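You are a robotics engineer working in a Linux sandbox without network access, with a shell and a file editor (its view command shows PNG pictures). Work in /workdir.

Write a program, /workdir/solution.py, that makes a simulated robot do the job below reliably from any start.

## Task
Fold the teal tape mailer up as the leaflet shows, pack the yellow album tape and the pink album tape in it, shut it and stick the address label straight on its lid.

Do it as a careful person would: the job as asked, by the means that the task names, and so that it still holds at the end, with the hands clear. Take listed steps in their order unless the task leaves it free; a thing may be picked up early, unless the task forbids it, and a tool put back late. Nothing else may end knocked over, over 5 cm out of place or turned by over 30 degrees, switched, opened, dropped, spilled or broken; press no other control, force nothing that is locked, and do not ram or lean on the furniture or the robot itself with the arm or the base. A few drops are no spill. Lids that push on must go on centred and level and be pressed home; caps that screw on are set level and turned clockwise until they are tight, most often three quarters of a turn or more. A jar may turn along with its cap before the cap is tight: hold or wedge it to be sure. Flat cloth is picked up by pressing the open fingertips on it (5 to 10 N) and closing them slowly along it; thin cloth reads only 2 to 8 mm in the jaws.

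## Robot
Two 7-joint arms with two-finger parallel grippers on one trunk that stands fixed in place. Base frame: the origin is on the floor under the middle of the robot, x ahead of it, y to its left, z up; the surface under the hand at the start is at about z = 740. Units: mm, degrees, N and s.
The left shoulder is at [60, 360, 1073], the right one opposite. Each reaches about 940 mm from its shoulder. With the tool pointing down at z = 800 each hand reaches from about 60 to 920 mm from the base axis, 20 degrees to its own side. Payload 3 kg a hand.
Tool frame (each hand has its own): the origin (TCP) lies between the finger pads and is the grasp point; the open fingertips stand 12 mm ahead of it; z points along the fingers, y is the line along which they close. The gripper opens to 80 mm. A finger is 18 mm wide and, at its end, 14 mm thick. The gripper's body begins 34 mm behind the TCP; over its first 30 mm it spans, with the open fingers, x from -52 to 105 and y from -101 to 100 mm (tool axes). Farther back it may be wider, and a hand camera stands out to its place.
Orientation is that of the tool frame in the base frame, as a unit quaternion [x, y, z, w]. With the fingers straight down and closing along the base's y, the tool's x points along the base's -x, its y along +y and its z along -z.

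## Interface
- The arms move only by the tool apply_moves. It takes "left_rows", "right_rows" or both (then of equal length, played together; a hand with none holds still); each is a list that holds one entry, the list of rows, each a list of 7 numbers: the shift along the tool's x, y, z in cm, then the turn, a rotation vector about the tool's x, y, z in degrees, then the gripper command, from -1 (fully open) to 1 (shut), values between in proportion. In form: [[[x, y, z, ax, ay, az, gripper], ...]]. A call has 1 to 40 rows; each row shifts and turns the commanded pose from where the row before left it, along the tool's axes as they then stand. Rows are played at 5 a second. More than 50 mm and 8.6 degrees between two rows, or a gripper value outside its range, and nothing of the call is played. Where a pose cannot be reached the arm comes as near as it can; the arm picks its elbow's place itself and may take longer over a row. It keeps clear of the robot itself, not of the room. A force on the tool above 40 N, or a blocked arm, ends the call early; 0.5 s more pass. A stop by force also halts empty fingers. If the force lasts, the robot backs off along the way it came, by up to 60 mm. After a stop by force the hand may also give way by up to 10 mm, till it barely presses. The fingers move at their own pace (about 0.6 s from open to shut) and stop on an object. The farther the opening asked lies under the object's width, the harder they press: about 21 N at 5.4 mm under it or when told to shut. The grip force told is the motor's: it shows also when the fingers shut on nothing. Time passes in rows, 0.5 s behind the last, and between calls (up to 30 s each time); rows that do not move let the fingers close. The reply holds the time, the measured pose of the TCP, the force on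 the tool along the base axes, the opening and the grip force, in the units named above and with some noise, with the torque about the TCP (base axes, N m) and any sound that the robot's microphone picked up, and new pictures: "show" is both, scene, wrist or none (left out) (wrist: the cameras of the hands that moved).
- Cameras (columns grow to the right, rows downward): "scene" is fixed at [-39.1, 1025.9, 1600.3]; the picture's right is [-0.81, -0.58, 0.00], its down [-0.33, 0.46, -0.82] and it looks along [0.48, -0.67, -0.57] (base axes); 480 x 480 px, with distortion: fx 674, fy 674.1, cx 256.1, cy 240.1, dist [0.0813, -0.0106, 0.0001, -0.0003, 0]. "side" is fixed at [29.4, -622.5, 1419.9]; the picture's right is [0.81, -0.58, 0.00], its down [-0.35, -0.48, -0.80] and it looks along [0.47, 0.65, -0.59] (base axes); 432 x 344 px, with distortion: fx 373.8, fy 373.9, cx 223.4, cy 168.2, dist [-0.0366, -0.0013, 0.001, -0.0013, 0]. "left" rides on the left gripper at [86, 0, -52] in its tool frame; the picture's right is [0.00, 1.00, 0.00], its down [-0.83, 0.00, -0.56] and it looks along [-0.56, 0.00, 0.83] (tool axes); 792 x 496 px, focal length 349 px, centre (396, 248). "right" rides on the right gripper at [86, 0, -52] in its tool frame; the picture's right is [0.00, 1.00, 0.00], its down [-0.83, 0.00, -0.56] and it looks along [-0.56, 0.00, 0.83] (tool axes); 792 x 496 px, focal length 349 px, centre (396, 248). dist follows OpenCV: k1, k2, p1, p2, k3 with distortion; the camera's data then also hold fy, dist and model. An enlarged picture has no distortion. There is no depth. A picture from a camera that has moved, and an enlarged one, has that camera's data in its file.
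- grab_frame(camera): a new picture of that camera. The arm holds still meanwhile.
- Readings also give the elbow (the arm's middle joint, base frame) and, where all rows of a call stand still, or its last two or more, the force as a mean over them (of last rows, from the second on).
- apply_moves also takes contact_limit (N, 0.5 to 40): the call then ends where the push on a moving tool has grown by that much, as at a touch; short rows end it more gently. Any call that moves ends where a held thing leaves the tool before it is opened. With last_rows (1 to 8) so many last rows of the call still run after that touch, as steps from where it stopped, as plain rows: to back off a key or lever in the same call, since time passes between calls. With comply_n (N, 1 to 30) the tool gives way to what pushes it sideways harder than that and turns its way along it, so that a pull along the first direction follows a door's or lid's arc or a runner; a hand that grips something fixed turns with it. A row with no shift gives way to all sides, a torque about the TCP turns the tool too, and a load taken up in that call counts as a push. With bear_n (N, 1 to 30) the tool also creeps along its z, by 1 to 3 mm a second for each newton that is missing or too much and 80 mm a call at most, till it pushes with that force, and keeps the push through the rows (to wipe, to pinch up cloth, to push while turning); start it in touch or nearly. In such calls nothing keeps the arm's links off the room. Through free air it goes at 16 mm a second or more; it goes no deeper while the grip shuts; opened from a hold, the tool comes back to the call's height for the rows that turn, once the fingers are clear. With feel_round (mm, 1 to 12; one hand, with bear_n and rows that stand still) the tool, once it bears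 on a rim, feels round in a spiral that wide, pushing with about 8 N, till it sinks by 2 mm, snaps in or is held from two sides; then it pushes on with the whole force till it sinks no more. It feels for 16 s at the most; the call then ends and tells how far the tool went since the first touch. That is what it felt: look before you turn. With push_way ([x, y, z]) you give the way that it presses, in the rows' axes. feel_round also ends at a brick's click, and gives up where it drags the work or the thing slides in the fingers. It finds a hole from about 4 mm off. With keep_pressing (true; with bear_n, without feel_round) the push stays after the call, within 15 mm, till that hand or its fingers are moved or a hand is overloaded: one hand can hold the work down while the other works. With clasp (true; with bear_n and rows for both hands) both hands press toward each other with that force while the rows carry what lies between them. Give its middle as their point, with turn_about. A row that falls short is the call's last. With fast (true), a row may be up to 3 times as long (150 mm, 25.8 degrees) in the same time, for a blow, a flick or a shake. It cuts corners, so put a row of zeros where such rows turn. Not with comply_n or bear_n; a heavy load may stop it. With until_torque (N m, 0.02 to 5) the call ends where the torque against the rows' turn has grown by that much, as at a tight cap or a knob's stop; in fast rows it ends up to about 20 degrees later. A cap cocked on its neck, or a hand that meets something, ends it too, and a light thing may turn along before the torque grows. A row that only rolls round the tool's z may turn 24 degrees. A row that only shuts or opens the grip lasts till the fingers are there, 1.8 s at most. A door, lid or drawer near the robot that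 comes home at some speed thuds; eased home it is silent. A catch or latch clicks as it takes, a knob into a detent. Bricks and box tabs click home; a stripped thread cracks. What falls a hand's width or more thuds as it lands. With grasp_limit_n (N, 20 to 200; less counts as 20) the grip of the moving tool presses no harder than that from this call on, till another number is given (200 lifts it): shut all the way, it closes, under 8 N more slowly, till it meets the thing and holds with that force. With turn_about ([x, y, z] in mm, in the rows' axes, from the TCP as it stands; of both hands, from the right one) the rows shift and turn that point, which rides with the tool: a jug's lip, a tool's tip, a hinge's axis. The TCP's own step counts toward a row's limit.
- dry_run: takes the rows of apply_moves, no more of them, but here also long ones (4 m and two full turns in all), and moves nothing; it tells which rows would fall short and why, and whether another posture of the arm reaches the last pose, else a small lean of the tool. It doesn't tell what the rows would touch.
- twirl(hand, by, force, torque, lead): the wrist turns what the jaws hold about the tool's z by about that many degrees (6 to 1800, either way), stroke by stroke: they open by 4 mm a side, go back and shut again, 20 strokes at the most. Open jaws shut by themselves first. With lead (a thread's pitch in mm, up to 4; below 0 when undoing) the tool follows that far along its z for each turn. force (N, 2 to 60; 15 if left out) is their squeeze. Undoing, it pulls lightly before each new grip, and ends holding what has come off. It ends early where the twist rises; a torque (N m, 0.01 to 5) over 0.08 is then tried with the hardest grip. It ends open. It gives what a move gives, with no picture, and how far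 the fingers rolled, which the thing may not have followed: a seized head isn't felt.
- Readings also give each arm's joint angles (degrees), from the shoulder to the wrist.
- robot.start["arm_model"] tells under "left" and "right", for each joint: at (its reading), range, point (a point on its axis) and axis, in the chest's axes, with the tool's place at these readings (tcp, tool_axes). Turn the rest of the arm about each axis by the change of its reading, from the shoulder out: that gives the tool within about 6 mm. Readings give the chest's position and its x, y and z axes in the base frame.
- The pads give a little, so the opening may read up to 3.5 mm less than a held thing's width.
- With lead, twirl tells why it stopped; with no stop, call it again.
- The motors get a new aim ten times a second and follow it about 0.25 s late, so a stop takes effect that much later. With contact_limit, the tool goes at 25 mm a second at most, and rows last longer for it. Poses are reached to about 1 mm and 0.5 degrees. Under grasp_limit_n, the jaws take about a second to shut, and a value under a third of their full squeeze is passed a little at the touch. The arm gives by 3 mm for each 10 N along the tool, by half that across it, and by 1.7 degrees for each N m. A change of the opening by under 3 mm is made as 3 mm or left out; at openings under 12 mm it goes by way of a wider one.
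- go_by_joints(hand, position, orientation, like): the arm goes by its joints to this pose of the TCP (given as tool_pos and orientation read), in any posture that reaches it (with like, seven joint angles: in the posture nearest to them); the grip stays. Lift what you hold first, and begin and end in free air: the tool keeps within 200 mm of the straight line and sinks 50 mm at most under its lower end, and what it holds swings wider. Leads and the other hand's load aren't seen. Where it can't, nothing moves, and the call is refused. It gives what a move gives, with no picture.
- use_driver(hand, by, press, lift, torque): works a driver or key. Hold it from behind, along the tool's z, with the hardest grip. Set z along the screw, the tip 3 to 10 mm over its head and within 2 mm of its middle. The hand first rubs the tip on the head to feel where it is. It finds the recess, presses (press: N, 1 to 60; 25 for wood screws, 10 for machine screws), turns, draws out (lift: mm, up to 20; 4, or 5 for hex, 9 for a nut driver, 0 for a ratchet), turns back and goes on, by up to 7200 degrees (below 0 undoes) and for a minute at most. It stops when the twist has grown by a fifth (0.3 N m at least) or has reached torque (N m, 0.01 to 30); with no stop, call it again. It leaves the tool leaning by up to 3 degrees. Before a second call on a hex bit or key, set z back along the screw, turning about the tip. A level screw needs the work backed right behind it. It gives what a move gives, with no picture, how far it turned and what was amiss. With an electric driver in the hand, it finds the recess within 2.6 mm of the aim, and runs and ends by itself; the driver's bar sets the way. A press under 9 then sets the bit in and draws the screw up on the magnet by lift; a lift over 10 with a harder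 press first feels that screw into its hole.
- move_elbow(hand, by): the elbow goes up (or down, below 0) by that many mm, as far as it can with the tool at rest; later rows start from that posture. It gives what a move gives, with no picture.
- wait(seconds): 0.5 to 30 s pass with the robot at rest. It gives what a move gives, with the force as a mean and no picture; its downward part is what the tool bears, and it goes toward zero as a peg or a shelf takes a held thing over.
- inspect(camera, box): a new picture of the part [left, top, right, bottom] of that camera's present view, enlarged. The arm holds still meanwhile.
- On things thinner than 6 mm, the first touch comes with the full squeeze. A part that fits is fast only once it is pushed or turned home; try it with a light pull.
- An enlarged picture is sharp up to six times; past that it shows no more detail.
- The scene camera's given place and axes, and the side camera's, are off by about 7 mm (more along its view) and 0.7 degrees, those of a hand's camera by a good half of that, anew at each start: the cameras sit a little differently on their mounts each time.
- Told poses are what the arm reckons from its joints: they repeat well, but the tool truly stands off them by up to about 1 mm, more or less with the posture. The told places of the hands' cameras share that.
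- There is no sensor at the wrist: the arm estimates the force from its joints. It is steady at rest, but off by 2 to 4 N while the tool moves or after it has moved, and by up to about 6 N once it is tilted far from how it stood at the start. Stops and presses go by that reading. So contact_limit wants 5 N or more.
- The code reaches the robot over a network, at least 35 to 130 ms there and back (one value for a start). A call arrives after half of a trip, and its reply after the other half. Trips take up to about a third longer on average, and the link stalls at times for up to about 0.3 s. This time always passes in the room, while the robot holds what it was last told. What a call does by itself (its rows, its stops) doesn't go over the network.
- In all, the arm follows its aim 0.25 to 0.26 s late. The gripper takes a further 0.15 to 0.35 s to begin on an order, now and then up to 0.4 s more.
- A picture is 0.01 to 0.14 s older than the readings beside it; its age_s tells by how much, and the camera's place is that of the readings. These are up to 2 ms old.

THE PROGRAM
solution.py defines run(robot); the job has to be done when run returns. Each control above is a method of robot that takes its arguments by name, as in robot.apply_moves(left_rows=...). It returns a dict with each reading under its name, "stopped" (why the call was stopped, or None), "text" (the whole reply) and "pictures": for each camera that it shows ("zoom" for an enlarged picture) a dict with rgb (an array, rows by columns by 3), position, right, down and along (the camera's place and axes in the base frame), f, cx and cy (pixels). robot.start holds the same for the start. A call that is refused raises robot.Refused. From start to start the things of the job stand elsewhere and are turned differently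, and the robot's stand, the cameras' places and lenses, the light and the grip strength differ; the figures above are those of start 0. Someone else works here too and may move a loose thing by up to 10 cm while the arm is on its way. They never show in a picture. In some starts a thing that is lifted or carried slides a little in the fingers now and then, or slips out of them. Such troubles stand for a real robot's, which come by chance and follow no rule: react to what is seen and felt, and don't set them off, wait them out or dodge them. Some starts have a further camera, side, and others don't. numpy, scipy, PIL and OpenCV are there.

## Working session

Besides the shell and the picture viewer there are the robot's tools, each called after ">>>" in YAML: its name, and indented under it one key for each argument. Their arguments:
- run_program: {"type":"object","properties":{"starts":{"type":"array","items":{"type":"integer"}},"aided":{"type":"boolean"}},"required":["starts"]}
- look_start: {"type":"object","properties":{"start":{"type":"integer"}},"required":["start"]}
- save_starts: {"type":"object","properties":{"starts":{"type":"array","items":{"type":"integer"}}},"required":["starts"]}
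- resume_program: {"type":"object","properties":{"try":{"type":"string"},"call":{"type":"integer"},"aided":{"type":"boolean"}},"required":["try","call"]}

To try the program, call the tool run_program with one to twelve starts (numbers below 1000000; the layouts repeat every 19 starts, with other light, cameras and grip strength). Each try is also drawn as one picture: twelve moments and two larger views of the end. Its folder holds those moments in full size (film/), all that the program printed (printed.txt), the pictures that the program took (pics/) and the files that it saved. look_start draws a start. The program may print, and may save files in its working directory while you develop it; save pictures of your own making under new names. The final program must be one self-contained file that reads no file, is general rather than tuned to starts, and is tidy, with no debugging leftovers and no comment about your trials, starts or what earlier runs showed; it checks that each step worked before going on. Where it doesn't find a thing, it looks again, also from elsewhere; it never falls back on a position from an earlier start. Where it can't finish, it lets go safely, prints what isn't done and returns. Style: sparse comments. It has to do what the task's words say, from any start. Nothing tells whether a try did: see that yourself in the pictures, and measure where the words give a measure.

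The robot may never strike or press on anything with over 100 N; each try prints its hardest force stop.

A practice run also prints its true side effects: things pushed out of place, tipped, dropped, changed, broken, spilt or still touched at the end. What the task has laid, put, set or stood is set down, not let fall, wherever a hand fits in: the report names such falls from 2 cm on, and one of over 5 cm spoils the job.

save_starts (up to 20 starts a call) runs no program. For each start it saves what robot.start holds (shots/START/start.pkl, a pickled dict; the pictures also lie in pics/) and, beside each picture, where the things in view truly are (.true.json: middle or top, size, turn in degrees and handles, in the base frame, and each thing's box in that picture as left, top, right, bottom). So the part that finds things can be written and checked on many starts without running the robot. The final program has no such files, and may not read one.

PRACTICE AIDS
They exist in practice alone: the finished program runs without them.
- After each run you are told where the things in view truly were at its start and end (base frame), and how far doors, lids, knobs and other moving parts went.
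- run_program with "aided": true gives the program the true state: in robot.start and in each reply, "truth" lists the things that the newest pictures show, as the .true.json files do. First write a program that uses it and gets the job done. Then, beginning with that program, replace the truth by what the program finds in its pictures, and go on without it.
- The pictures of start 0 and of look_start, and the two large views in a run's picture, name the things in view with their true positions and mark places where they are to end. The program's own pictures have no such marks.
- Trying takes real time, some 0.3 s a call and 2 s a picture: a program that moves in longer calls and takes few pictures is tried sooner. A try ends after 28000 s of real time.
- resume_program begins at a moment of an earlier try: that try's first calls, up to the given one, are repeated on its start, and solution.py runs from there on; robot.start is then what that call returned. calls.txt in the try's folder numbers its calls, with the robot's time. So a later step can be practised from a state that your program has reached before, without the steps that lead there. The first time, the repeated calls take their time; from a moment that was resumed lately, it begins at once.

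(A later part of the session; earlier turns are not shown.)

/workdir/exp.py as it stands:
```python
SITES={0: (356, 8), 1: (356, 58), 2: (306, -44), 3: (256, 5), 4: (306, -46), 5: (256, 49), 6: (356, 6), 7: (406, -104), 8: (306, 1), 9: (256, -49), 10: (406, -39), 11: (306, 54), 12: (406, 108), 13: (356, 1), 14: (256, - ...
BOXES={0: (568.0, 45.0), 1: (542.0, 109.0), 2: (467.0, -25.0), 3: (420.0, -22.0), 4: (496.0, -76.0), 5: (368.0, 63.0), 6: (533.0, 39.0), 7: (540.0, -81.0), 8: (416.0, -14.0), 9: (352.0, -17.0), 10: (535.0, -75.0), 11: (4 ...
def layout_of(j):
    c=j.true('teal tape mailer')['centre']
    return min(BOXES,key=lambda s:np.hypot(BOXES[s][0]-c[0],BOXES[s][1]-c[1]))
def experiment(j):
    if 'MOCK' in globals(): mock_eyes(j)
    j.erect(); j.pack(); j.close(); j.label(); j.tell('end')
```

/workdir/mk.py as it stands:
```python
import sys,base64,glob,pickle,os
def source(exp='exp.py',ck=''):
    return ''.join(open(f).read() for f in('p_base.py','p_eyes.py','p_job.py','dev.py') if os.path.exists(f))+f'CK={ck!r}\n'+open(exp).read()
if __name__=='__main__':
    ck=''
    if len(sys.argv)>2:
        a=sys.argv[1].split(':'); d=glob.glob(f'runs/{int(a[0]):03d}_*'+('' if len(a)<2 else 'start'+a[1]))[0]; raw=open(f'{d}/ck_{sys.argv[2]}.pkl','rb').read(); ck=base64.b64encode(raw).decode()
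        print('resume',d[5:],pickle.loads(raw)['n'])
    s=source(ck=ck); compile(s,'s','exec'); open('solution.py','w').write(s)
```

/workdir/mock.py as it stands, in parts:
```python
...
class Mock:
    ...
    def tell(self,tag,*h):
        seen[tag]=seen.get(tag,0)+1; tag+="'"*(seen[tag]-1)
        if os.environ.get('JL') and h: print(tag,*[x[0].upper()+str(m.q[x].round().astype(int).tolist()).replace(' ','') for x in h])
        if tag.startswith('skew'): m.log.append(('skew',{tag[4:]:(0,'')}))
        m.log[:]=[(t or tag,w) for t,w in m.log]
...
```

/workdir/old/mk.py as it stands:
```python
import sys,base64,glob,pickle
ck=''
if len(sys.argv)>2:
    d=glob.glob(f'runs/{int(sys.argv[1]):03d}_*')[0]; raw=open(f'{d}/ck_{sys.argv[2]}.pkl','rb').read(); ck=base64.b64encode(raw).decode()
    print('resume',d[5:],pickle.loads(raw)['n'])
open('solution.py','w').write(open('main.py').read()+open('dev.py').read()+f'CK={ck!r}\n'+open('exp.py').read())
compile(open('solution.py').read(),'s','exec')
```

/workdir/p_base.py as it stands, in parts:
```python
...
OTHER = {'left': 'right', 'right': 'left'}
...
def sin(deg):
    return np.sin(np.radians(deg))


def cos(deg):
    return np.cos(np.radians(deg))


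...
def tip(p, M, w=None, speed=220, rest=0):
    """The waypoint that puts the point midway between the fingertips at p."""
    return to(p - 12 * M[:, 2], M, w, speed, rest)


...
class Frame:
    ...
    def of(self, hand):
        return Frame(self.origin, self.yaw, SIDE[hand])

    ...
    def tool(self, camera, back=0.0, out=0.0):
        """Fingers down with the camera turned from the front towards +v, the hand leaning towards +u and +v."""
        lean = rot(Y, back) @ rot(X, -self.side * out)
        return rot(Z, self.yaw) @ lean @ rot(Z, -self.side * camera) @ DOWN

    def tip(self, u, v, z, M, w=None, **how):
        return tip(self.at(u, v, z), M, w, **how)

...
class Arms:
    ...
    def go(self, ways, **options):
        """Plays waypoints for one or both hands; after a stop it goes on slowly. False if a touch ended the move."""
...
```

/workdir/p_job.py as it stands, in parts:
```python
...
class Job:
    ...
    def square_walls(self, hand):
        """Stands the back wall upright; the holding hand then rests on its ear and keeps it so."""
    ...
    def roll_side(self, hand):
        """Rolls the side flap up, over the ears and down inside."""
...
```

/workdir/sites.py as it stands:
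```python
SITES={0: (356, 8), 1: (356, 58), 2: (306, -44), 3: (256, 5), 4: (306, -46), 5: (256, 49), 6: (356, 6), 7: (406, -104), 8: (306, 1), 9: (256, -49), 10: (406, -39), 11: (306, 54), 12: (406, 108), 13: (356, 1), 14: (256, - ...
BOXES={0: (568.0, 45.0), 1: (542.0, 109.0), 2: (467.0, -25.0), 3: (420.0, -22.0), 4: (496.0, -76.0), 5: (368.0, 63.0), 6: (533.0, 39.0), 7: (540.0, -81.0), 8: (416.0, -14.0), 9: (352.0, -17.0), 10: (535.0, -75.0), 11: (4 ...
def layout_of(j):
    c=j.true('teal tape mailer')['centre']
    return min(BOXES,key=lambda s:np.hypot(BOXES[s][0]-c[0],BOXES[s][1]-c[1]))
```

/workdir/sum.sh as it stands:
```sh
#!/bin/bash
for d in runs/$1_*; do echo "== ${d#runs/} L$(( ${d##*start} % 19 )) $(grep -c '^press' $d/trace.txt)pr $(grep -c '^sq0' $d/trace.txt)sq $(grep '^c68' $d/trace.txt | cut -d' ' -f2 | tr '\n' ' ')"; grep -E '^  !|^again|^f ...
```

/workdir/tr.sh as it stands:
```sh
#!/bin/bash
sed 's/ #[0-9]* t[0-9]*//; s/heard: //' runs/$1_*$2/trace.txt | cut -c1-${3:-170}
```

```bash
cd /workdir; for d in runs/104_*; do echo $d; grep -E '^(u97|lean7|square|r90|hooked|  !)' $d/trace.txt | head -8 | sed 's/ #[0-9]* t[0-9]*//' | cut -c1-190; done; ls runs/104_start164 runs/104_start164/film
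```

```text
runs/104_start164
  ! 30 stopped in row 8 (right hand): the force on the tool changed by as much as was asked; the 
u97 R(49,-30,202.8) F(1,0,-0) w0.0 L(-60,69,23.6) F(-0,0,-0) w2.8 box(0,-1,2) y0 t1 BW=92.4 bw=92 fw=80 lbe=74 lfe=-2 lid=5
lean7 L(-53,69,25.8) F(-3,-0,5) w2.8 box(2,0,3) y0 t2 BW=92.4 bw=92 fw=92 lbe=74 lfe=-2 lid=6 llw=-4 tuck=4
square L(-52,69,26.2) F(-1,-1,6) w2.8 box(3,0,4) y0 t2 BW=92.4 bw=92 fw=92 lbe=74 lfe=-2
  ! 63 stopped in row 15 (right hand): the force on the tool passed its limit at 46 N (the readin
r90 R(-9,-124,109.9) F(1,-1,1) w36.0 box(5,1,8) y1 t4 fw=92 lbe=75 lfe=-2 low=3 rbe=89 rfe=89 riw=3 row=84 rwt=3
hooked R(-1,-79,25.6) F(-0,2,0) w36.0 box(4,1,4) y1 t3 tab(56.2,5.1)o90.3 BW=90.3 bw=90 fw=91 lbe=74 lfe=-2 riw=57 row=90 rwt=99
r90 L(-8,123,108.3) F(1,0,1) w35.7 box(0,-1,2) y0 t0 fw=89 liw=3 low=86 lwt=3 riw=98 rwt=81
runs/104_start165
u97 R(49,-31,204.8) F(2,1,-1) w0.0 L(-60,69,23.7) F(-3,-1,-1) w2.9 box(0,-1,2) y0 t1 BW=92.4 bw=92 fw=81 lbe=73 lfe=-2 lid=5
lean7 L(-54,69,26.5) F(-4,1,4) w2.9 box(1,-1,4) y0 t2 BW=92.4 bw=92 fw=92 lbe=73 lfe=-2 lid=6 llw=-4 tuck=4
square L(-53,68,27.1) F(-3,-2,4) w2.9 box(2,-1,4) y0 t2 BW=92.4 bw=92 fw=92 lbe=73 lfe=-2
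  ! 64 stopped in row 15 (right hand): the force on the tool passed its limit at 43 N (the readin
r90 R(-8,-123,108.9) F(-1,0,-1) w36.4 box(3,-1,6) y1 t3 fw=92 lbe=78 lfe=-2 low=2 rbe=89 rfe=89 riw=3 rlw=5 row=87 rwt=3
hooked R(-1,-77,24.7) F(0,3,1) w36.5 box(3,-1,5) y0 t3 tab(54.7,9.6)o89.5 BW=88.0 bw=88 fw=91 lbe=78 lfe=-2 riw=83 row=90 rwt=71
  ! 70 right hand short row 1 (row 1: the arm can't take that pose from this posture; short by 0.0 mm and 3.0 degrees)
r90 L(-7,124,107.7) F(-1,1,-3) w36.0 box(0,0,2) y0 t0 fw=89 liw=3 low=86 lwt=3 riw=92 rwt=87
runs/104_start166
u97 R(48,-30,204.4) F(2,-2,-1) w0.0 L(-59,69,24.6) F(-0,0,0) w2.9 box(0,0,3) y0 t1 BW=92.4 bw=92 fw=80 lbe=74 lid=6
lean7 L(-53,69,26.7) F(-2,1,5) w2.9 box(1,-1,4) y0 t2 BW=92.1 bw=92 fw=92 lbe=74 lid=7 llw=-5 tuck=5
square L(-53,69,27.2) F(-1,-0,6) w2.9 box(2,-1,4) y0 t3 BW=92.1 bw=92 fw=92 lbe=74
r90 R(-8,-124,109.9) F(0,-2,-0) w35.7 box(4,-1,8) y1 t4 fw=92 lbe=83 low=3 rbe=89 rfe=89 riw=4 rlw=8 row=84 rwt=4
hooked R(0,-77,26.1) F(-1,1,1) w36.6 box(4,0,4) y1 t3 tab(53.4,10.2)o89.7 BW=90.9 bw=91 fw=91 lbe=81 riw=82 row=90 rwt=70
r90 L(-7,123,109.9) F(2,3,1) w35.9 box(0,1,2) y0 t0 fw=89 liw=3 low=87 lwt=3 riw=98 rwt=81
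hooked L(1,76,26.0) F(-1,-0,1) w35.9 box(0,1,2) y0 t0 BW=87.6 bw=88 liw=50 low=90 lwt=99 riw=98 rwt=81
runs/104_start167
  ! 30 stopped in row 9 (right hand): the force on the tool passed its limit at 40 N (the reading
u97 R(49,-30,203.3) F(-0,-2,1) w0.0 L(-59,69,23.6) F(0,-0,0) w2.8 box(-1,-1,2) y0 t1 BW=92.4 bw=92 fw=81 lbe=74 lid=5
lean7 L(-53,68,25.7) F(-3,-0,4) w2.8 box(0,-2,3) y0 t2 BW=92.0 bw=92 fw=92 lbe=74 lid=7 llw=-4 tuck=4
square L(-53,69,26.5) F(-1,-0,6) w2.8 box(1,-2,4) y0 t2 BW=91.8 bw=92 fw=92 lbe=74
r90 R(-8,-122,109.2) F(-1,-2,-1) w36.4 box(1,-2,6) y0 t3 fw=92 lbe=80 low=2 rbe=89 rfe=89 riw=3 rlw=3 row=87 rwt=3
hooked R(-0,-77,25.2) F(-2,-1,2) w36.4 box(2,-1,4) y0 t2 tab(53.0,10.5)o89.9 BW=91.0 bw=91 fw=91 lbe=80 riw=84 row=90 rwt=69
r90 L(-7,123,109.5) F(-0,2,-1) w35.8 box(0,-2,2) y0 t0 fw=89 liw=3 low=86 lwt=3 riw=100 rwt=80
hooked L(0,76,25.5) F(-0,-1,1) w36.1 box(0,-1,1) y0 t0 tab(51.2,7.7)o90.2 BW=87.6 bw=88 liw=52 low=90 lwt=99 riw=100 rwt=80
runs/104_start168
u97 R(48,-30,203.9) F(1,-1,0) w0.0 L(-59,69,24.3) F(-2,2,-1) w2.8 box(1,0,2) y0 t1 BW=92.4 bw=92 fw=80 lbe=73 lid=6
lean7 L(-54,68,26.5) F(-3,2,5) w2.8 box(1,-1,4) y0 t2 BW=92.3 bw=92 fw=92 lbe=73 lid=6 llw=-5 tuck=4
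square L(-54,68,26.9) F(-2,3,7) w2.8 box(2,-1,4) y0 t2 BW=92.4 bw=92 fw=92 lbe=73
  ! 63 stopped in row 14 (right hand): the force on the tool passed its limit at 46 N (the readin
r90 R(-8,-124,109.9) F(-1,-3,1) w36.1 box(5,0,8) y1 t3 fw=92 lbe=76 low=3 rbe=89 rfe=89 riw=2 row=85 rwt=3
hooked R(0,-79,25.1) F(-0,1,2) w35.9 box(4,0,4) y1 t3 tab(56.7,8.7)o88.2 BW=90.3 bw=90 fw=91 lbe=74 riw=79 row=88 rwt=77
r90 L(-7,123,108.2) F(-2,2,-1) w36.1 box(-1,0,2) y0 t0 fw=89 liw=3 low=87 lwt=3 riw=98 rwt=81
hooked L(-1,75,25.0) F(-1,-1,2) w36.1 box(0,-1,1) y0 t0 tab(50.5,8.0)o90.3 BW=87.6 bw=88 liw=51 low=90 lwt=99 riw=98 rwt=81
runs/104_start169
u97 R(48,-30,204.1) F(0,-1,0) w0.0 L(-60,70,24.0) F(-1,-0,-0) w2.9 box(0,1,2) y0 t1 BW=92.4 bw=92 fw=81 lbe=74 lfe=-2 lid=5
lean7 L(-53,69,26.0) F(-4,-1,6) w2.9 box(2,0,3) y0 t2 BW=92.4 bw=92 fw=92 lbe=74 lfe=-2 lid=6 llw=-4 tuck=4
square L(-53,70,26.9) F(-2,-1,7) w2.9 box(2,0,4) y0 t2 BW=92.4 bw=92 fw=92 lbe=74 lfe=-2
  ! 64 stopped in row 15 (right hand): the force on the tool passed its limit at 46 N (the readin
r90 R(-8,-123,109.2) F(0,0,1) w35.8 box(6,2,6) y2 t3 fw=92 lbe=76 lfe=-2 low=2 rbe=89 rfe=89 riw=3 row=85 rwt=3
hooked R(-1,-77,25.2) F(-1,0,1) w35.6 box(6,2,4) y1 t3 tab(56.0,9.0)o88.2 BW=89.7 bw=90 fw=91 lbe=75 lfe=-2 riw=78 row=88 rwt=78
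r90 L(-8,124,108.6) F(-1,1,0) w36.4 box(-1,0,2) y0 t0 fw=89 liw=3 low=86 lwt=3 riw=97 rwt=82
hooked L(0,76,24.6) F(-1,-3,0) w36.4 box(0,0,1) y0 t0 tab(51.4,7.6)o90.2 BW=87.6 bw=88 liw=52 low=90 lwt=99 riw=97 rwt=82
runs/104_start170
u97 R(49,-30,204.3) F(-0,2,2) w0.0 L(-60,69,24.0) F(-0,-1,-0) w2.8 box(0,0,2) y0 t1 BW=92.4 bw=92 fw=81 lbe=72 lid=5
lean7 L(-54,68,26.8) F(-2,-1,6) w2.8 box(1,-1,4) y0 t2 BW=92.4 bw=92 fw=92 lbe=72 lid=6 llw=-4 tuck=4
square L(-53,68,27.1) F(-2,1,8) w2.8 box(1,-1,4) y0 t2 BW=92.4 bw=92 fw=92 lbe=72
  ! 64 stopped in row 15 (right hand): the force on the tool passed its limit at 44 N (the readin
r90 R(-9,-124,108.9) F(-1,0,1) w36.3 box(3,-1,6) y1 t3 fw=92 lbe=72 low=2 rbe=89 rfe=89 riw=3 row=86 rwt=3
hooked R(-1,-77,25.1) F(-1,2,2) w36.3 box(3,0,4) y0 t3 tab(56.1,8.9)o89.5 BW=90.5 bw=90 fw=91 lbe=71 riw=84 row=90 rwt=71
r90 L(-7,124,108.1) F(2,1,2) w35.8 box(-2,0,2) y0 t0 fw=89 liw=3 low=86 lwt=3 riw=98 rwt=81
hooked L(1,76,24.9) F(1,-3,2) w35.8 box(-1,0,1) y0 t0 tab(50.7,8.0)o90.2 BW=87.6 bw=88 liw=51 low=90 lwt=99 riw=98 rwt=81
runs/104_start178
u97 L(49,30,204.0) F(-0,-1,-0) w0.0 R(-60,-69,23.8) F(0,-0,1) w2.7 box(0,-2,2) y0 t1 BW=92.4 bw=92 fw=81 lid=5 rbe=73
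lean7 R(-53,-69,26.7) F(-2,0,7) w2.7 box(1,-1,4) y0 t2 BW=92.4 bw=92 fw=92 lid=6 rbe=73 rlw=-3 tuck=4
square R(-53,-69,27.4) F(-2,-2,10) w2.7 box(2,-1,4) y0 t3 BW=92.4 bw=92 fw=92 rbe=73
  ! 63 stopped in row 15 (left hand): the force on the tool passed its limit at 43 N (the reading
r90 L(-9,124,109.5) F(-1,1,0) w35.9 box(4,-3,6) y-1 t3 fw=91 lbe=89 lfe=89 liw=3 low=84 lwt=3 rbe=75 row=2
hooked L(-1,78,25.0) F(-1,-2,2) w36.1 box(4,-2,5) y-1 t3 tab(58.8,4.0)o90.3 BW=89.5 bw=90 liw=59 low=90 lwt=99 rbe=75
  ! 69 left hand short row 1 (row 1: the arm can't take that pose from this posture; short by 0.0 mm and 3.0 degrees)
r90 R(-8,-124,108.3) F(1,-1,1) w35.9 box(2,0,2) y0 t0 fw=89 liw=96 lwt=83 riw=3 row=86 rwt=4
runs/104_start164:
calls.txt
ck_closed.pkl
ck_crease_tuck.pkl
ck_first.pkl
ck_fold_wing.pkl
ck_handed.pkl
ck_hookedleft.pkl
ck_hookedright.pkl
ck_label.pkl
ck_laid.pkl
ck_packed.pkl
ck_raised.pkl
ck_raised2.pkl
ck_shut_lid.pkl
ck_slid.pkl
ck_tray.pkl
ck_turned.pkl
film
film.png
log.pkl
pics
printed.txt
snaps.pkl
solution.py
trace.txt

runs/104_start164/film:
00_0s.png
01_24s.png
02_48s.png
03_79s.png
04_104s.png
05_134s.png
06_160s.png
07_203s.png
08_256s.png
09_322s.png
10_410s.png
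11_488s.png
```

```bash
cd /workdir; cat p_eyes.py
```

```text
# ---- seeing

def teal(r, g, b):
    return np.clip((g - r) / (g + r + 20) / 0.4, -0.1, 1.5)


def wood(r, g, b):
    return np.clip((r - g) / (r + g + 20) / 0.15, -0.2, 1.3)


def not_wood(r, g, b):
    return -wood(r, g, b)


def rosy(r, g, b):
    return (r + b - 2 * g) / (r + g + b + 30)


def pale(r, g, b):
    return np.sqrt((r + g + b) / 300)


def colour(r, g, b):
    return 4 * np.log(np.dstack([r, g, b]) + 25)


def block(us, vs, zs):
    return np.array([(u, v, z) for u in us for v in vs for z in zs], float)


class Shape:
    """Convex parts, or else anticlockwise chains of edges, inside which a feature of the picture is higher than outside."""

    def __init__(self, feature, *parts, convex=True):
        self.feature, self.parts, self.convex = feature, [np.array(part, float) for part in parts], convex

    def outline(self, eye, spacing):
        """Points on the outline as it is seen from eye, with their outward normals."""
        points, normals = [], []
        for part in self.parts:
            if self.convex:
                order = ConvexHull((part - eye)[:, :2] / (eye - part)[:, 2:]).vertices
                part = part[[*order, order[0]]]
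            for a, b in zip(part, part[1:]):
                n = max(1, round(np.linalg.norm(b - a) / spacing))
                normal = np.cross(b - a, eye - a)
                points += [a + (b - a) * (k + 0.5) / n for k in range(n)]
                normals += [normal / np.linalg.norm(normal)] * n
        return np.array(points), np.array(normals)


HALF = [(282.7, 0), (282.7, 52), (276, 66), (262, 72.6), (227, 72.6), (221, 78.5), (202.5, 129), (167, 129), (144, 114), (127, 96), (119, 80),
        (115.5, 87), (114, 112), (99.5, 137.5), (58, 137.5), (57.7, 150), (53.8, 151), (50.7, 215.5), (-50.7, 215.5), (-53.8, 151), (-57.7, 150),
        (-58, 137.5), (-99.5, 137.5), (-114, 112), (-115.5, 87), (-117.6, 85), (-117.6, 11), (-110, 7.3), (-107, 0)]
BLANK = Shape(teal, [(u, v, 2.8) for u, v in HALF], [(u, -v, 2.8) for u, v in HALF[::-1]], convex=False)
WINGS = Shape(teal, [(u - 56.5, v, 1.4) for u, v in HALF[3:11]], [(u - 56.5, -v, 1.4) for u, v in HALF[10:2:-1]], convex=False)
BOX = Shape(teal, block((-58, 58), (-89.4, 89.4), (0, 63)), block((-54.3, 58), (-89.4, 89.4), [62.5]))
MAT_FRONT = Shape(not_wood, [(0, 560, 0), (0, -560, 0)], convex=False)
MAT_END = Shape(not_wood, [(220, 0, 0), (0, 0, 0)], convex=False)
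HOLDER = Shape(wood, block((-60, 60), (-62.5, 62.5), (0, 8)))
TAPE_TOP = block((-54.5, 54.5), (-8.5, 8.5), [78])
STANDING, LYING = (Shape(colour, block((-54.5, 54.5), (-v, v), [z]), block((-54.5, 54.5), (-v, v), (0, z))) for v, z in ((8.5, 70), (35, 17)))
ON_FEEDER = Shape(pale, block((-45, 45), (-30, 30), [75]))
ON_LID = Shape(pale, block((-45, 45), (-30, 30), [0]))
HANGING = Shape(pale, [(-30, -30, 0), (0, -30, -2), (30, -30, -6), (30, 30, -6), (0, 30, -2), (-30, 30, 0)], convex=False)


class View:
    """A picture from a hand's camera. mount is the shift and turn by which that camera sits off its told place."""

    before = None  # an earlier view, whose edges do not count

    def __init__(self, picture, mount, opening):
        self.rgb, self.mount, self.shift, self.features = picture['rgb'].astype(np.float32), mount, np.zeros(3), {}
        self.position = np.array(picture['position'], float)
        self.axes = np.array([picture[k] for k in ('right', 'down', 'along')], float).T
        self.f, self.centre = picture['f'], vec(picture['cx'], picture['cy']) - 0.5
        row, column = np.indices(self.rgb.shape[:2])
        aside, low = abs(column - picture['cx']), row - 332
        self.fingers = (low > 0) & (aside > 1.65 * opening - 25) & (aside < 1.8 * opening + 73 + low * (0.7 + 0.006 * opening))

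    def eye(self):
        return self.position + self.shift + self.axes @ self.mount[:3]

    def pixels(self, points):
        local = (points - self.eye()) @ (self.axes @ rot(self.mount[3:], 1))
        return self.centre + self.f * local[..., :2] / np.maximum(local[..., 2:], 1e-3)

    def sample(self, feature, points, blur=0.7):
        """The feature at a table of points; nan where they are not in sight."""
        if (feature, blur) not in self.features:
            image = cv2.GaussianBlur(feature(*cv2.split(self.rgb)), (0, 0), blur)
            image[self.fingers] = np.nan
            self.features[feature, blur] = image
        where = np.clip(self.pixels(points), -9, 9999).astype(np.float32)
        return cv2.remap(self.features[feature, blur], where, None, cv2.INTER_LINEAR, borderValue=(np.nan,) * 3)

    def mean(self, feature, frame, us, vs, zs):
        values = self.sample(feature, frame.origin + block(us, vs, zs)[None] @ frame.axes.T)
        return np.nansum(values) / max(np.isfinite(values).sum(), 1)

    def step(self, shape, points, across, blur=0.7):
        """How much the feature falls across these points; for colour, how much it changes."""
        change = self.sample(shape.feature, points - across, blur) - self.sample(shape.feature, points + across, blur)
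        change = change if change.ndim == 2 else np.linalg.norm(change, axis=2)
        return change - self.before.step(shape, points, across, blur) if self.before else change

    def match(self, shape, origin, axes, reach):
        """The outline points that have an edge within reach, its pixels and normals, and how many points are in sight."""
        points, normals = shape.outline((self.eye() - origin) @ axes, 5)
        placed, normals = origin + points @ axes.T, normals @ axes.T
        pixel = normals * np.linalg.norm(placed - self.eye(), axis=1)[:, None] / self.f
        offsets = np.arange(-reach, reach + 0.1, 0.25)
        steps = self.step(shape, placed[:, None] + offsets[:, None] * pixel[:, None], 1.5 * pixel[:, None])
        seen = np.isfinite(steps).all(1)
        best = np.nan_to_num(steps * (1 - 0.3 * (offsets / reach) ** 2)).argmax(1)
        good = seen & (steps[range(len(best)), best] > 0.15) & (abs(offsets[best]) < reach)
        found = placed + offsets[best, None] * pixel
        outward = self.pixels(found + pixel) - self.pixels(found)
        return points[good], self.pixels(found)[good], outward[good] / np.linalg.norm(outward[good], axis=1)[:, None], seen.sum()


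def scan(views, shape, near, reach, pitch, turns):
    """The frame near this one in which the shape's outline shows best, and how well it shows."""
    steps = [np.arange(-r, r + 0.1, pitch) for r in np.broadcast_to(reach, 2)]
    origins, best = near.origin + block(*steps, [0]), (-np.inf, near)
    for turn in turns:
        axes, total, count = rot(Z, near.yaw + turn), 0, 0
        for view in views:
            points, normals = shape.outline((view.eye() - near.origin) @ axes, max(1.5 * pitch, 6))
            fall = view.step(shape, origins[:, None] + points @ axes.T, pitch * normals @ axes.T, max(pitch / 3, 0.7))
            total, count = total + np.nansum(np.minimum(fall, 1), axis=1), count + np.isfinite(fall).sum(1) + 0.25 * len(points)
        score = total / count
        if score.max() > best[0]:
            best = score.max(), Frame(origins[score.argmax()], near.yaw + turn)
    return best[1], best[0]


def fit(views, shape, origin, axes, reaches, give=(30, 30, 0.2, 0.03, 0.03, 10), slack=()):
    """The shift and turn in its own axes that lay the shape on the edges seen, and the share of its outline that fits.
    give is how far each of them may be expected to go; slack lists further (array, give) to be found along with them."""
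    x = np.concatenate([np.zeros(6)] + [array for array, _ in slack])
    sigma = np.concatenate([give] + [spread for _, spread in slack])

    def misses(x):
        at = 6
        for array, _ in slack:
            array[:], at = x[at:at + len(array)], at + len(array)
        p, M = origin + axes @ x[:3], axes @ rot(x[3:6], 1)
        return np.concatenate([np.sum((view.pixels(p + points @ M.T) - pixels) * normals, axis=1)
                               for view, (points, pixels, normals, _) in zip(views, matches)])

    for reach in reaches:
        matches = [view.match(shape, origin + axes @ x[:3], axes @ rot(x[3:6], 1), reach) for view in views]
        x = least_squares(lambda x: np.r_[reach / 2 * np.arctan(misses(x) * 3 / reach), x / sigma], x, x_scale=sigma, max_nfev=15).x
        missed = abs(misses(x))
    return x[:6], np.sum(missed < 2) / max(sum(m[3] for m in matches), 20)


def settle(views, shape, frame, reaches=(5, 3), **how):
    x, share = fit(views, shape, frame.origin, frame.axes, reaches, **how)
    return Frame(frame.at(x[0], x[1], 0), frame.yaw + x[5]), share


def locate(views, shape, near, reach, turn, pitch=8):
    """Where the shape lies, within reach mm and turn degrees of near, and the share of its outline that fits there."""
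    frame, _ = scan(views, shape, near, reach, pitch, np.arange(-turn, turn + 1, 6))
    frame, _ = scan(views, shape, frame, 1.5 * pitch, pitch / 4, np.arange(-4.5, 5, 1.5))
    return settle(views, shape, frame)
```

```bash
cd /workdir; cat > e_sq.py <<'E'
def experiment(j):
    B='right' if j.pinch.frame.side==1 else 'left'; A=OTHER[B]
    j.square_walls(B)
    f=j.box.of(B); M=f.tool(0)
    def front(angle, r=135, **how):
        return f.tip(45.5 + r * sin(angle), 30, 62 + r * cos(angle), M, 0, **how)
    j.go({B:[f.tip(10,30,255,M,0), front(-12)]})
    for a in (14,20,26):
        j.go({B:[front(a,speed=70,rest=4)]}); j.tell(f'zzpush{a}',B,A)
        j.go({B:[front(-10,speed=100,rest=3)]}); j.tell(f'zzrest{a}',A)
    j.go({B:[f.tip(0,150,260,f.tool(30))]})
    j.roll_side(B); j.tell('end')
E
cat sites.py e_sq.py > exp.py; python3 mk.py 104:164 raised
```

```text
resume 104_start164 59
```

>>> resume_program:
  try: "104_start164"
  call: 59
  aided: true

```text
start 164: the program ran to its end; ended at 216 s after 28 calls; force stops 0; side effects: tape mailer front is still touched; picture: runs/106_start164/film.png
truly, at the start (base frame, mm): teal tape mailer middle [551.0, 123.0, 741.0], turned -100.0 degrees; yellow album tape middle [571.0, -224.0, 783.0], turned -109.0 degrees; teal tape mailer inside top [554.0, 123.0, 743.0], turned -100.0 degrees; pink album tape middle [637.0, -247.0, 783.0], turned -109.0 degrees; address label middle [545.0, 454.0, 815.0], turned -82.0 degrees; teal tape mailer left wall top middle [577.0, 274.0, 741.0], turned to 0.0 degrees (shut 90.0, open 0.0); teal tape mailer left outer wall middle [571.0, 240.0, 741.0], turned to -0.0 degrees (shut 90.0, open 0.0); teal tape mailer left inner wall middle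 [583.0, 307.0, 741.0], turned to 0.0 degrees (shut 90.0, open 0.0); teal tape mailer left back ear middle [654.0, 216.0, 741.0], turned to 0.0 degrees (shut 90.0, open 0.0); teal tape mailer left front ear middle [486.0, 247.0, 741.0], turned to -0.0 degrees (shut 90.0, open 0.0); tape holder middle [604.0, -236.0, 751.0], turned -109.0 degrees; power tube middle [635.0, -407.0, 794.0], turned -90.0 degrees; label feeder middle [583.0, 459.0, 777.0], turned -82.0 degrees; pickup leaflet middle [826.0, -270.0, 873.0], turned 90.0 degrees; teal tape mailer back wall middle [636.0, 108.0, 741.0], turned to -0.0 degrees (shut 90.0, open 0.0); teal tape mailer left lid wing middle [738.0, 191.0, 741.0], turned to 0.0 degrees (shut 90.0, open 0.0)
truly, at the end (base frame, mm): teal tape mailer middle [474.0, 103.0, 742.0], turned -90.0 degrees; yellow album tape middle [571.0, -224.0, 783.0], turned -109.0 degrees; teal tape mailer inside top [478.0, 103.0, 743.0], turned -90.0 degrees; pink album tape middle [637.0, -247.0, 783.0], turned -109.0 degrees; address label middle [545.0, 454.0, 815.0], turned -82.0 degrees; teal tape mailer left front ear middle [416.0, 213.0, 772.0], turned to -1.4 degrees (shut 90.0, open 0.0); teal tape mailer right wall top middle [475.0, 18.0, 803.0], turned to 90.1 degrees (shut 90.0, open 0.0); teal tape mailer right inner wall middle [474.0, 22.0, 773.0], turned to 89.2 degrees (shut 90.0, open 0.0); teal tape mailer right outer wall middle [474.0, 15.0, 773.0], turned to 89.5 degrees (shut 90.0, open 0.0); teal tape mailer right lid wing middle [542.0, 4.0, 857.0], turned to 1.3 degrees (shut 90.0, open 0.0); teal tape mailer front wall middle [417.0, 103.0, 773.0], turned to 89.3 degrees (shut 90.0, open 0.0); teal tape mailer right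 front ear middle [443.0, 18.0, 772.0], turned to 89.5 degrees (shut 90.0, open 0.0); teal tape mailer right back ear middle [507.0, 18.0, 772.0], turned to 89.5 degrees (shut 90.0, open 0.0); teal tape mailer left outer wall middle [474.0, 222.0, 742.0], turned to 0.7 degrees (shut 90.0, open 0.0); teal tape mailer left back ear middle [508.0, 195.0, 772.0], turned to 74.2 degrees (shut 90.0, open 0.0); teal tape mailer left wall top middle [473.0, 256.0, 743.0], turned to -0.0 degrees (shut 90.0, open 0.0)
truly, parts that move: teal tape mailer left wall top turns from 90 (shut) to 0 (open) degrees: 0 at the start, 0 to 0 on the way, -0 at the end; teal tape mailer left outer wall turns from 90 (shut) to 0 (open) degrees: -0 at the start, -0 to 1.1 on the way, 0.7 at the end; teal tape mailer left inner wall turns from 90 (shut) to 0 (open) degrees: 0 at the start, 0 to 0 on the way, -0 at the end; teal tape mailer left back ear turns from 90 (shut) to 0 (open) degrees: 0 at the start, 0 to 80.5 on the way, 74.2 at the end; teal tape mailer left front ear turns from 90 (shut) to 0 (open) degrees: -0 at the start, -1.5 to -0 on the way, -1.4 at the end; teal tape mailer back wall turns from 90 (shut) to 0 (open) degrees: -0 at the start, -0 to 92.4 on the way, 83.3 at the end; teal tape mailer left lid wing turns from 90 (shut) to 0 (open) degrees: 0 at the start, -4.5 to 0.2 on the way, -1.2 at the end; teal tape mailer front wall turns from 90 (shut) to 0 (open) degrees: 80 at the start, 80 to 92.5 on the way, 89.3 at the end
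end t216 box(1,0,2) y0 t1 lbe=74
```

```bash
cd /workdir; ./tr.sh 106 164 200
```

```text
u97 R(49,-30,202.6) F(1,0,-0) w0.0 L(-59,69,23.6) F(-0,0,-0) w2.8 box(0,-1,2) y0 t1 BW=92.4 bw=92 fw=80 lbe=74 lfe=-2 lid=5
lean7 L(-53,69,25.7) F(-3,-0,5) w2.8 box(2,0,3) y0 t2 BW=92.4 bw=92 fw=92 lbe=74 lfe=-2 lid=6 llw=-4 tuck=4
square L(-52,69,26.3) F(-1,-2,6) w2.8 box(3,-1,4) y0 t2 BW=92.4 bw=92 fw=92 lbe=74 lfe=-2 rfe=88
zzpush14 R(78,-30,192.2) F(-1,0,-1) w0.0 L(-52,69,26.6) F(-1,-3,9) w2.8 box(3,0,4) y0 t2 BW=91.8 bw=92 fw=92 lbe=76 lfe=-2 lid=-12
zzrest14 L(-52,69,26.3) F(1,-2,7) w2.8 box(3,0,4) y0 t2 BW=91.8 bw=92 fw=92 lbe=76
zzpush20 R(91,-30,188.1) F(-1,0,0) w0.0 L(-52,69,27.1) F(2,-3,8) w2.8 box(3,0,4) y0 t3 BW=89.9 bw=90 fw=92 lbe=78 lid=-14
zzrest20 L(-52,69,26.7) F(1,-2,7) w2.8 box(3,0,4) y0 t2 BW=90.0 fw=92 lbe=78
zzpush26 R(104,-30,182.6) F(-0,1,-0) w0.0 L(-52,69,27.2) F(1,-2,9) w2.8 box(3,0,4) y0 t3 BW=88.8 fw=92 lbe=80 lid=-19
zzrest26 L(-52,69,26.8) F(0,-1,7) w2.8 box(3,0,4) y0 t2 BW=88.9 fw=92 lbe=80 lid=-6
r90 R(-9,-122,109.9) F(1,-1,-0) w36.0 box(3,0,4) y0 t2 fw=92 lbe=80 rbe=89 rfe=89 riw=2 row=88 rwt=3
hooked R(-1,-77,26.2) F(1,2,-1) w36.4 box(4,0,4) y0 t2 tab(54.2,9.8)o89.6 BW=89.5 fw=91 lbe=80 riw=83 row=90 rwt=71
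[ck hookedright #72]
sq R(-1,-83,24.6) F(2,1,1) w9.8 box(4,1,4) y0 t2 tab(81.8,4.1)o90.4 lbe=80 riw=120 rwt=60
sq0 R(-2,-83,23.9) F(-4,2,-0) w9.1 box(2,1,3) y1 t1 tab(81.9,4.1)o90.4 BW=89.5 lbe=74 riw=119 rwt=60
sq8 R(-2,-84,25.5) F(-3,-1,2) w10.1 box(3,2,3) y1 t1 tab(81.9,3.9)o90.4 lbe=74 riw=118 rwt=62
press R(-2,-91,20.5) F(-4,5,17) w14.7 box(1,-3,2) y0 t0 tab(81.8,3.5)o90.1 bw=82 lbe=74 riw=114 rwt=66
press R(-2,-90,19.9) F(-6,3,24) w14.3 box(1,-3,2) y0 t0 tab(81.9,2.9)o90.1 bw=82 lbe=74 riw=108 rwt=72
sq R(-1,-83,24.7) F(-0,-1,-0) w9.8 box(2,1,2) y0 t0 tab(81.8,4.1)o90.4 bw=82 lbe=74 riw=120 rwt=60
sq0 R(-1,-84,24.8) F(0,-2,-0) w9.1 box(1,0,2) y0 t1 tab(81.9,3.8)o90.3 BW=82.5 bw=82 lbe=74 riw=117 rwt=63
sq8 R(-0,-85,25.4) F(0,-5,2) w10.5 box(2,1,3) y0 t1 tab(81.8,3.7)o90.4 bw=82 lbe=74 riw=116 rwt=64
press R(-2,-90,20.4) F(-3,5,17) w14.0 box(1,-3,2) y0 t0 tab(82.0,3.3)o90.0 bw=82 lbe=74 riw=112 rwt=68
press R(-2,-90,19.9) F(-2,5,22) w13.6 box(1,-3,2) y0 t0 tab(81.9,2.8)o90.0 bw=83 lbe=74 riw=107 rwt=73
press R(-2,-90,18.9) F(-3,4,26) w13.6 box(1,-3,2) y0 t0 tab(82.0,1.9)o89.7 bw=83 lbe=74 riw=99 rwt=82 click, click
end box(1,0,2) y0 t1 lbe=74 riw=89 rwt=90
```

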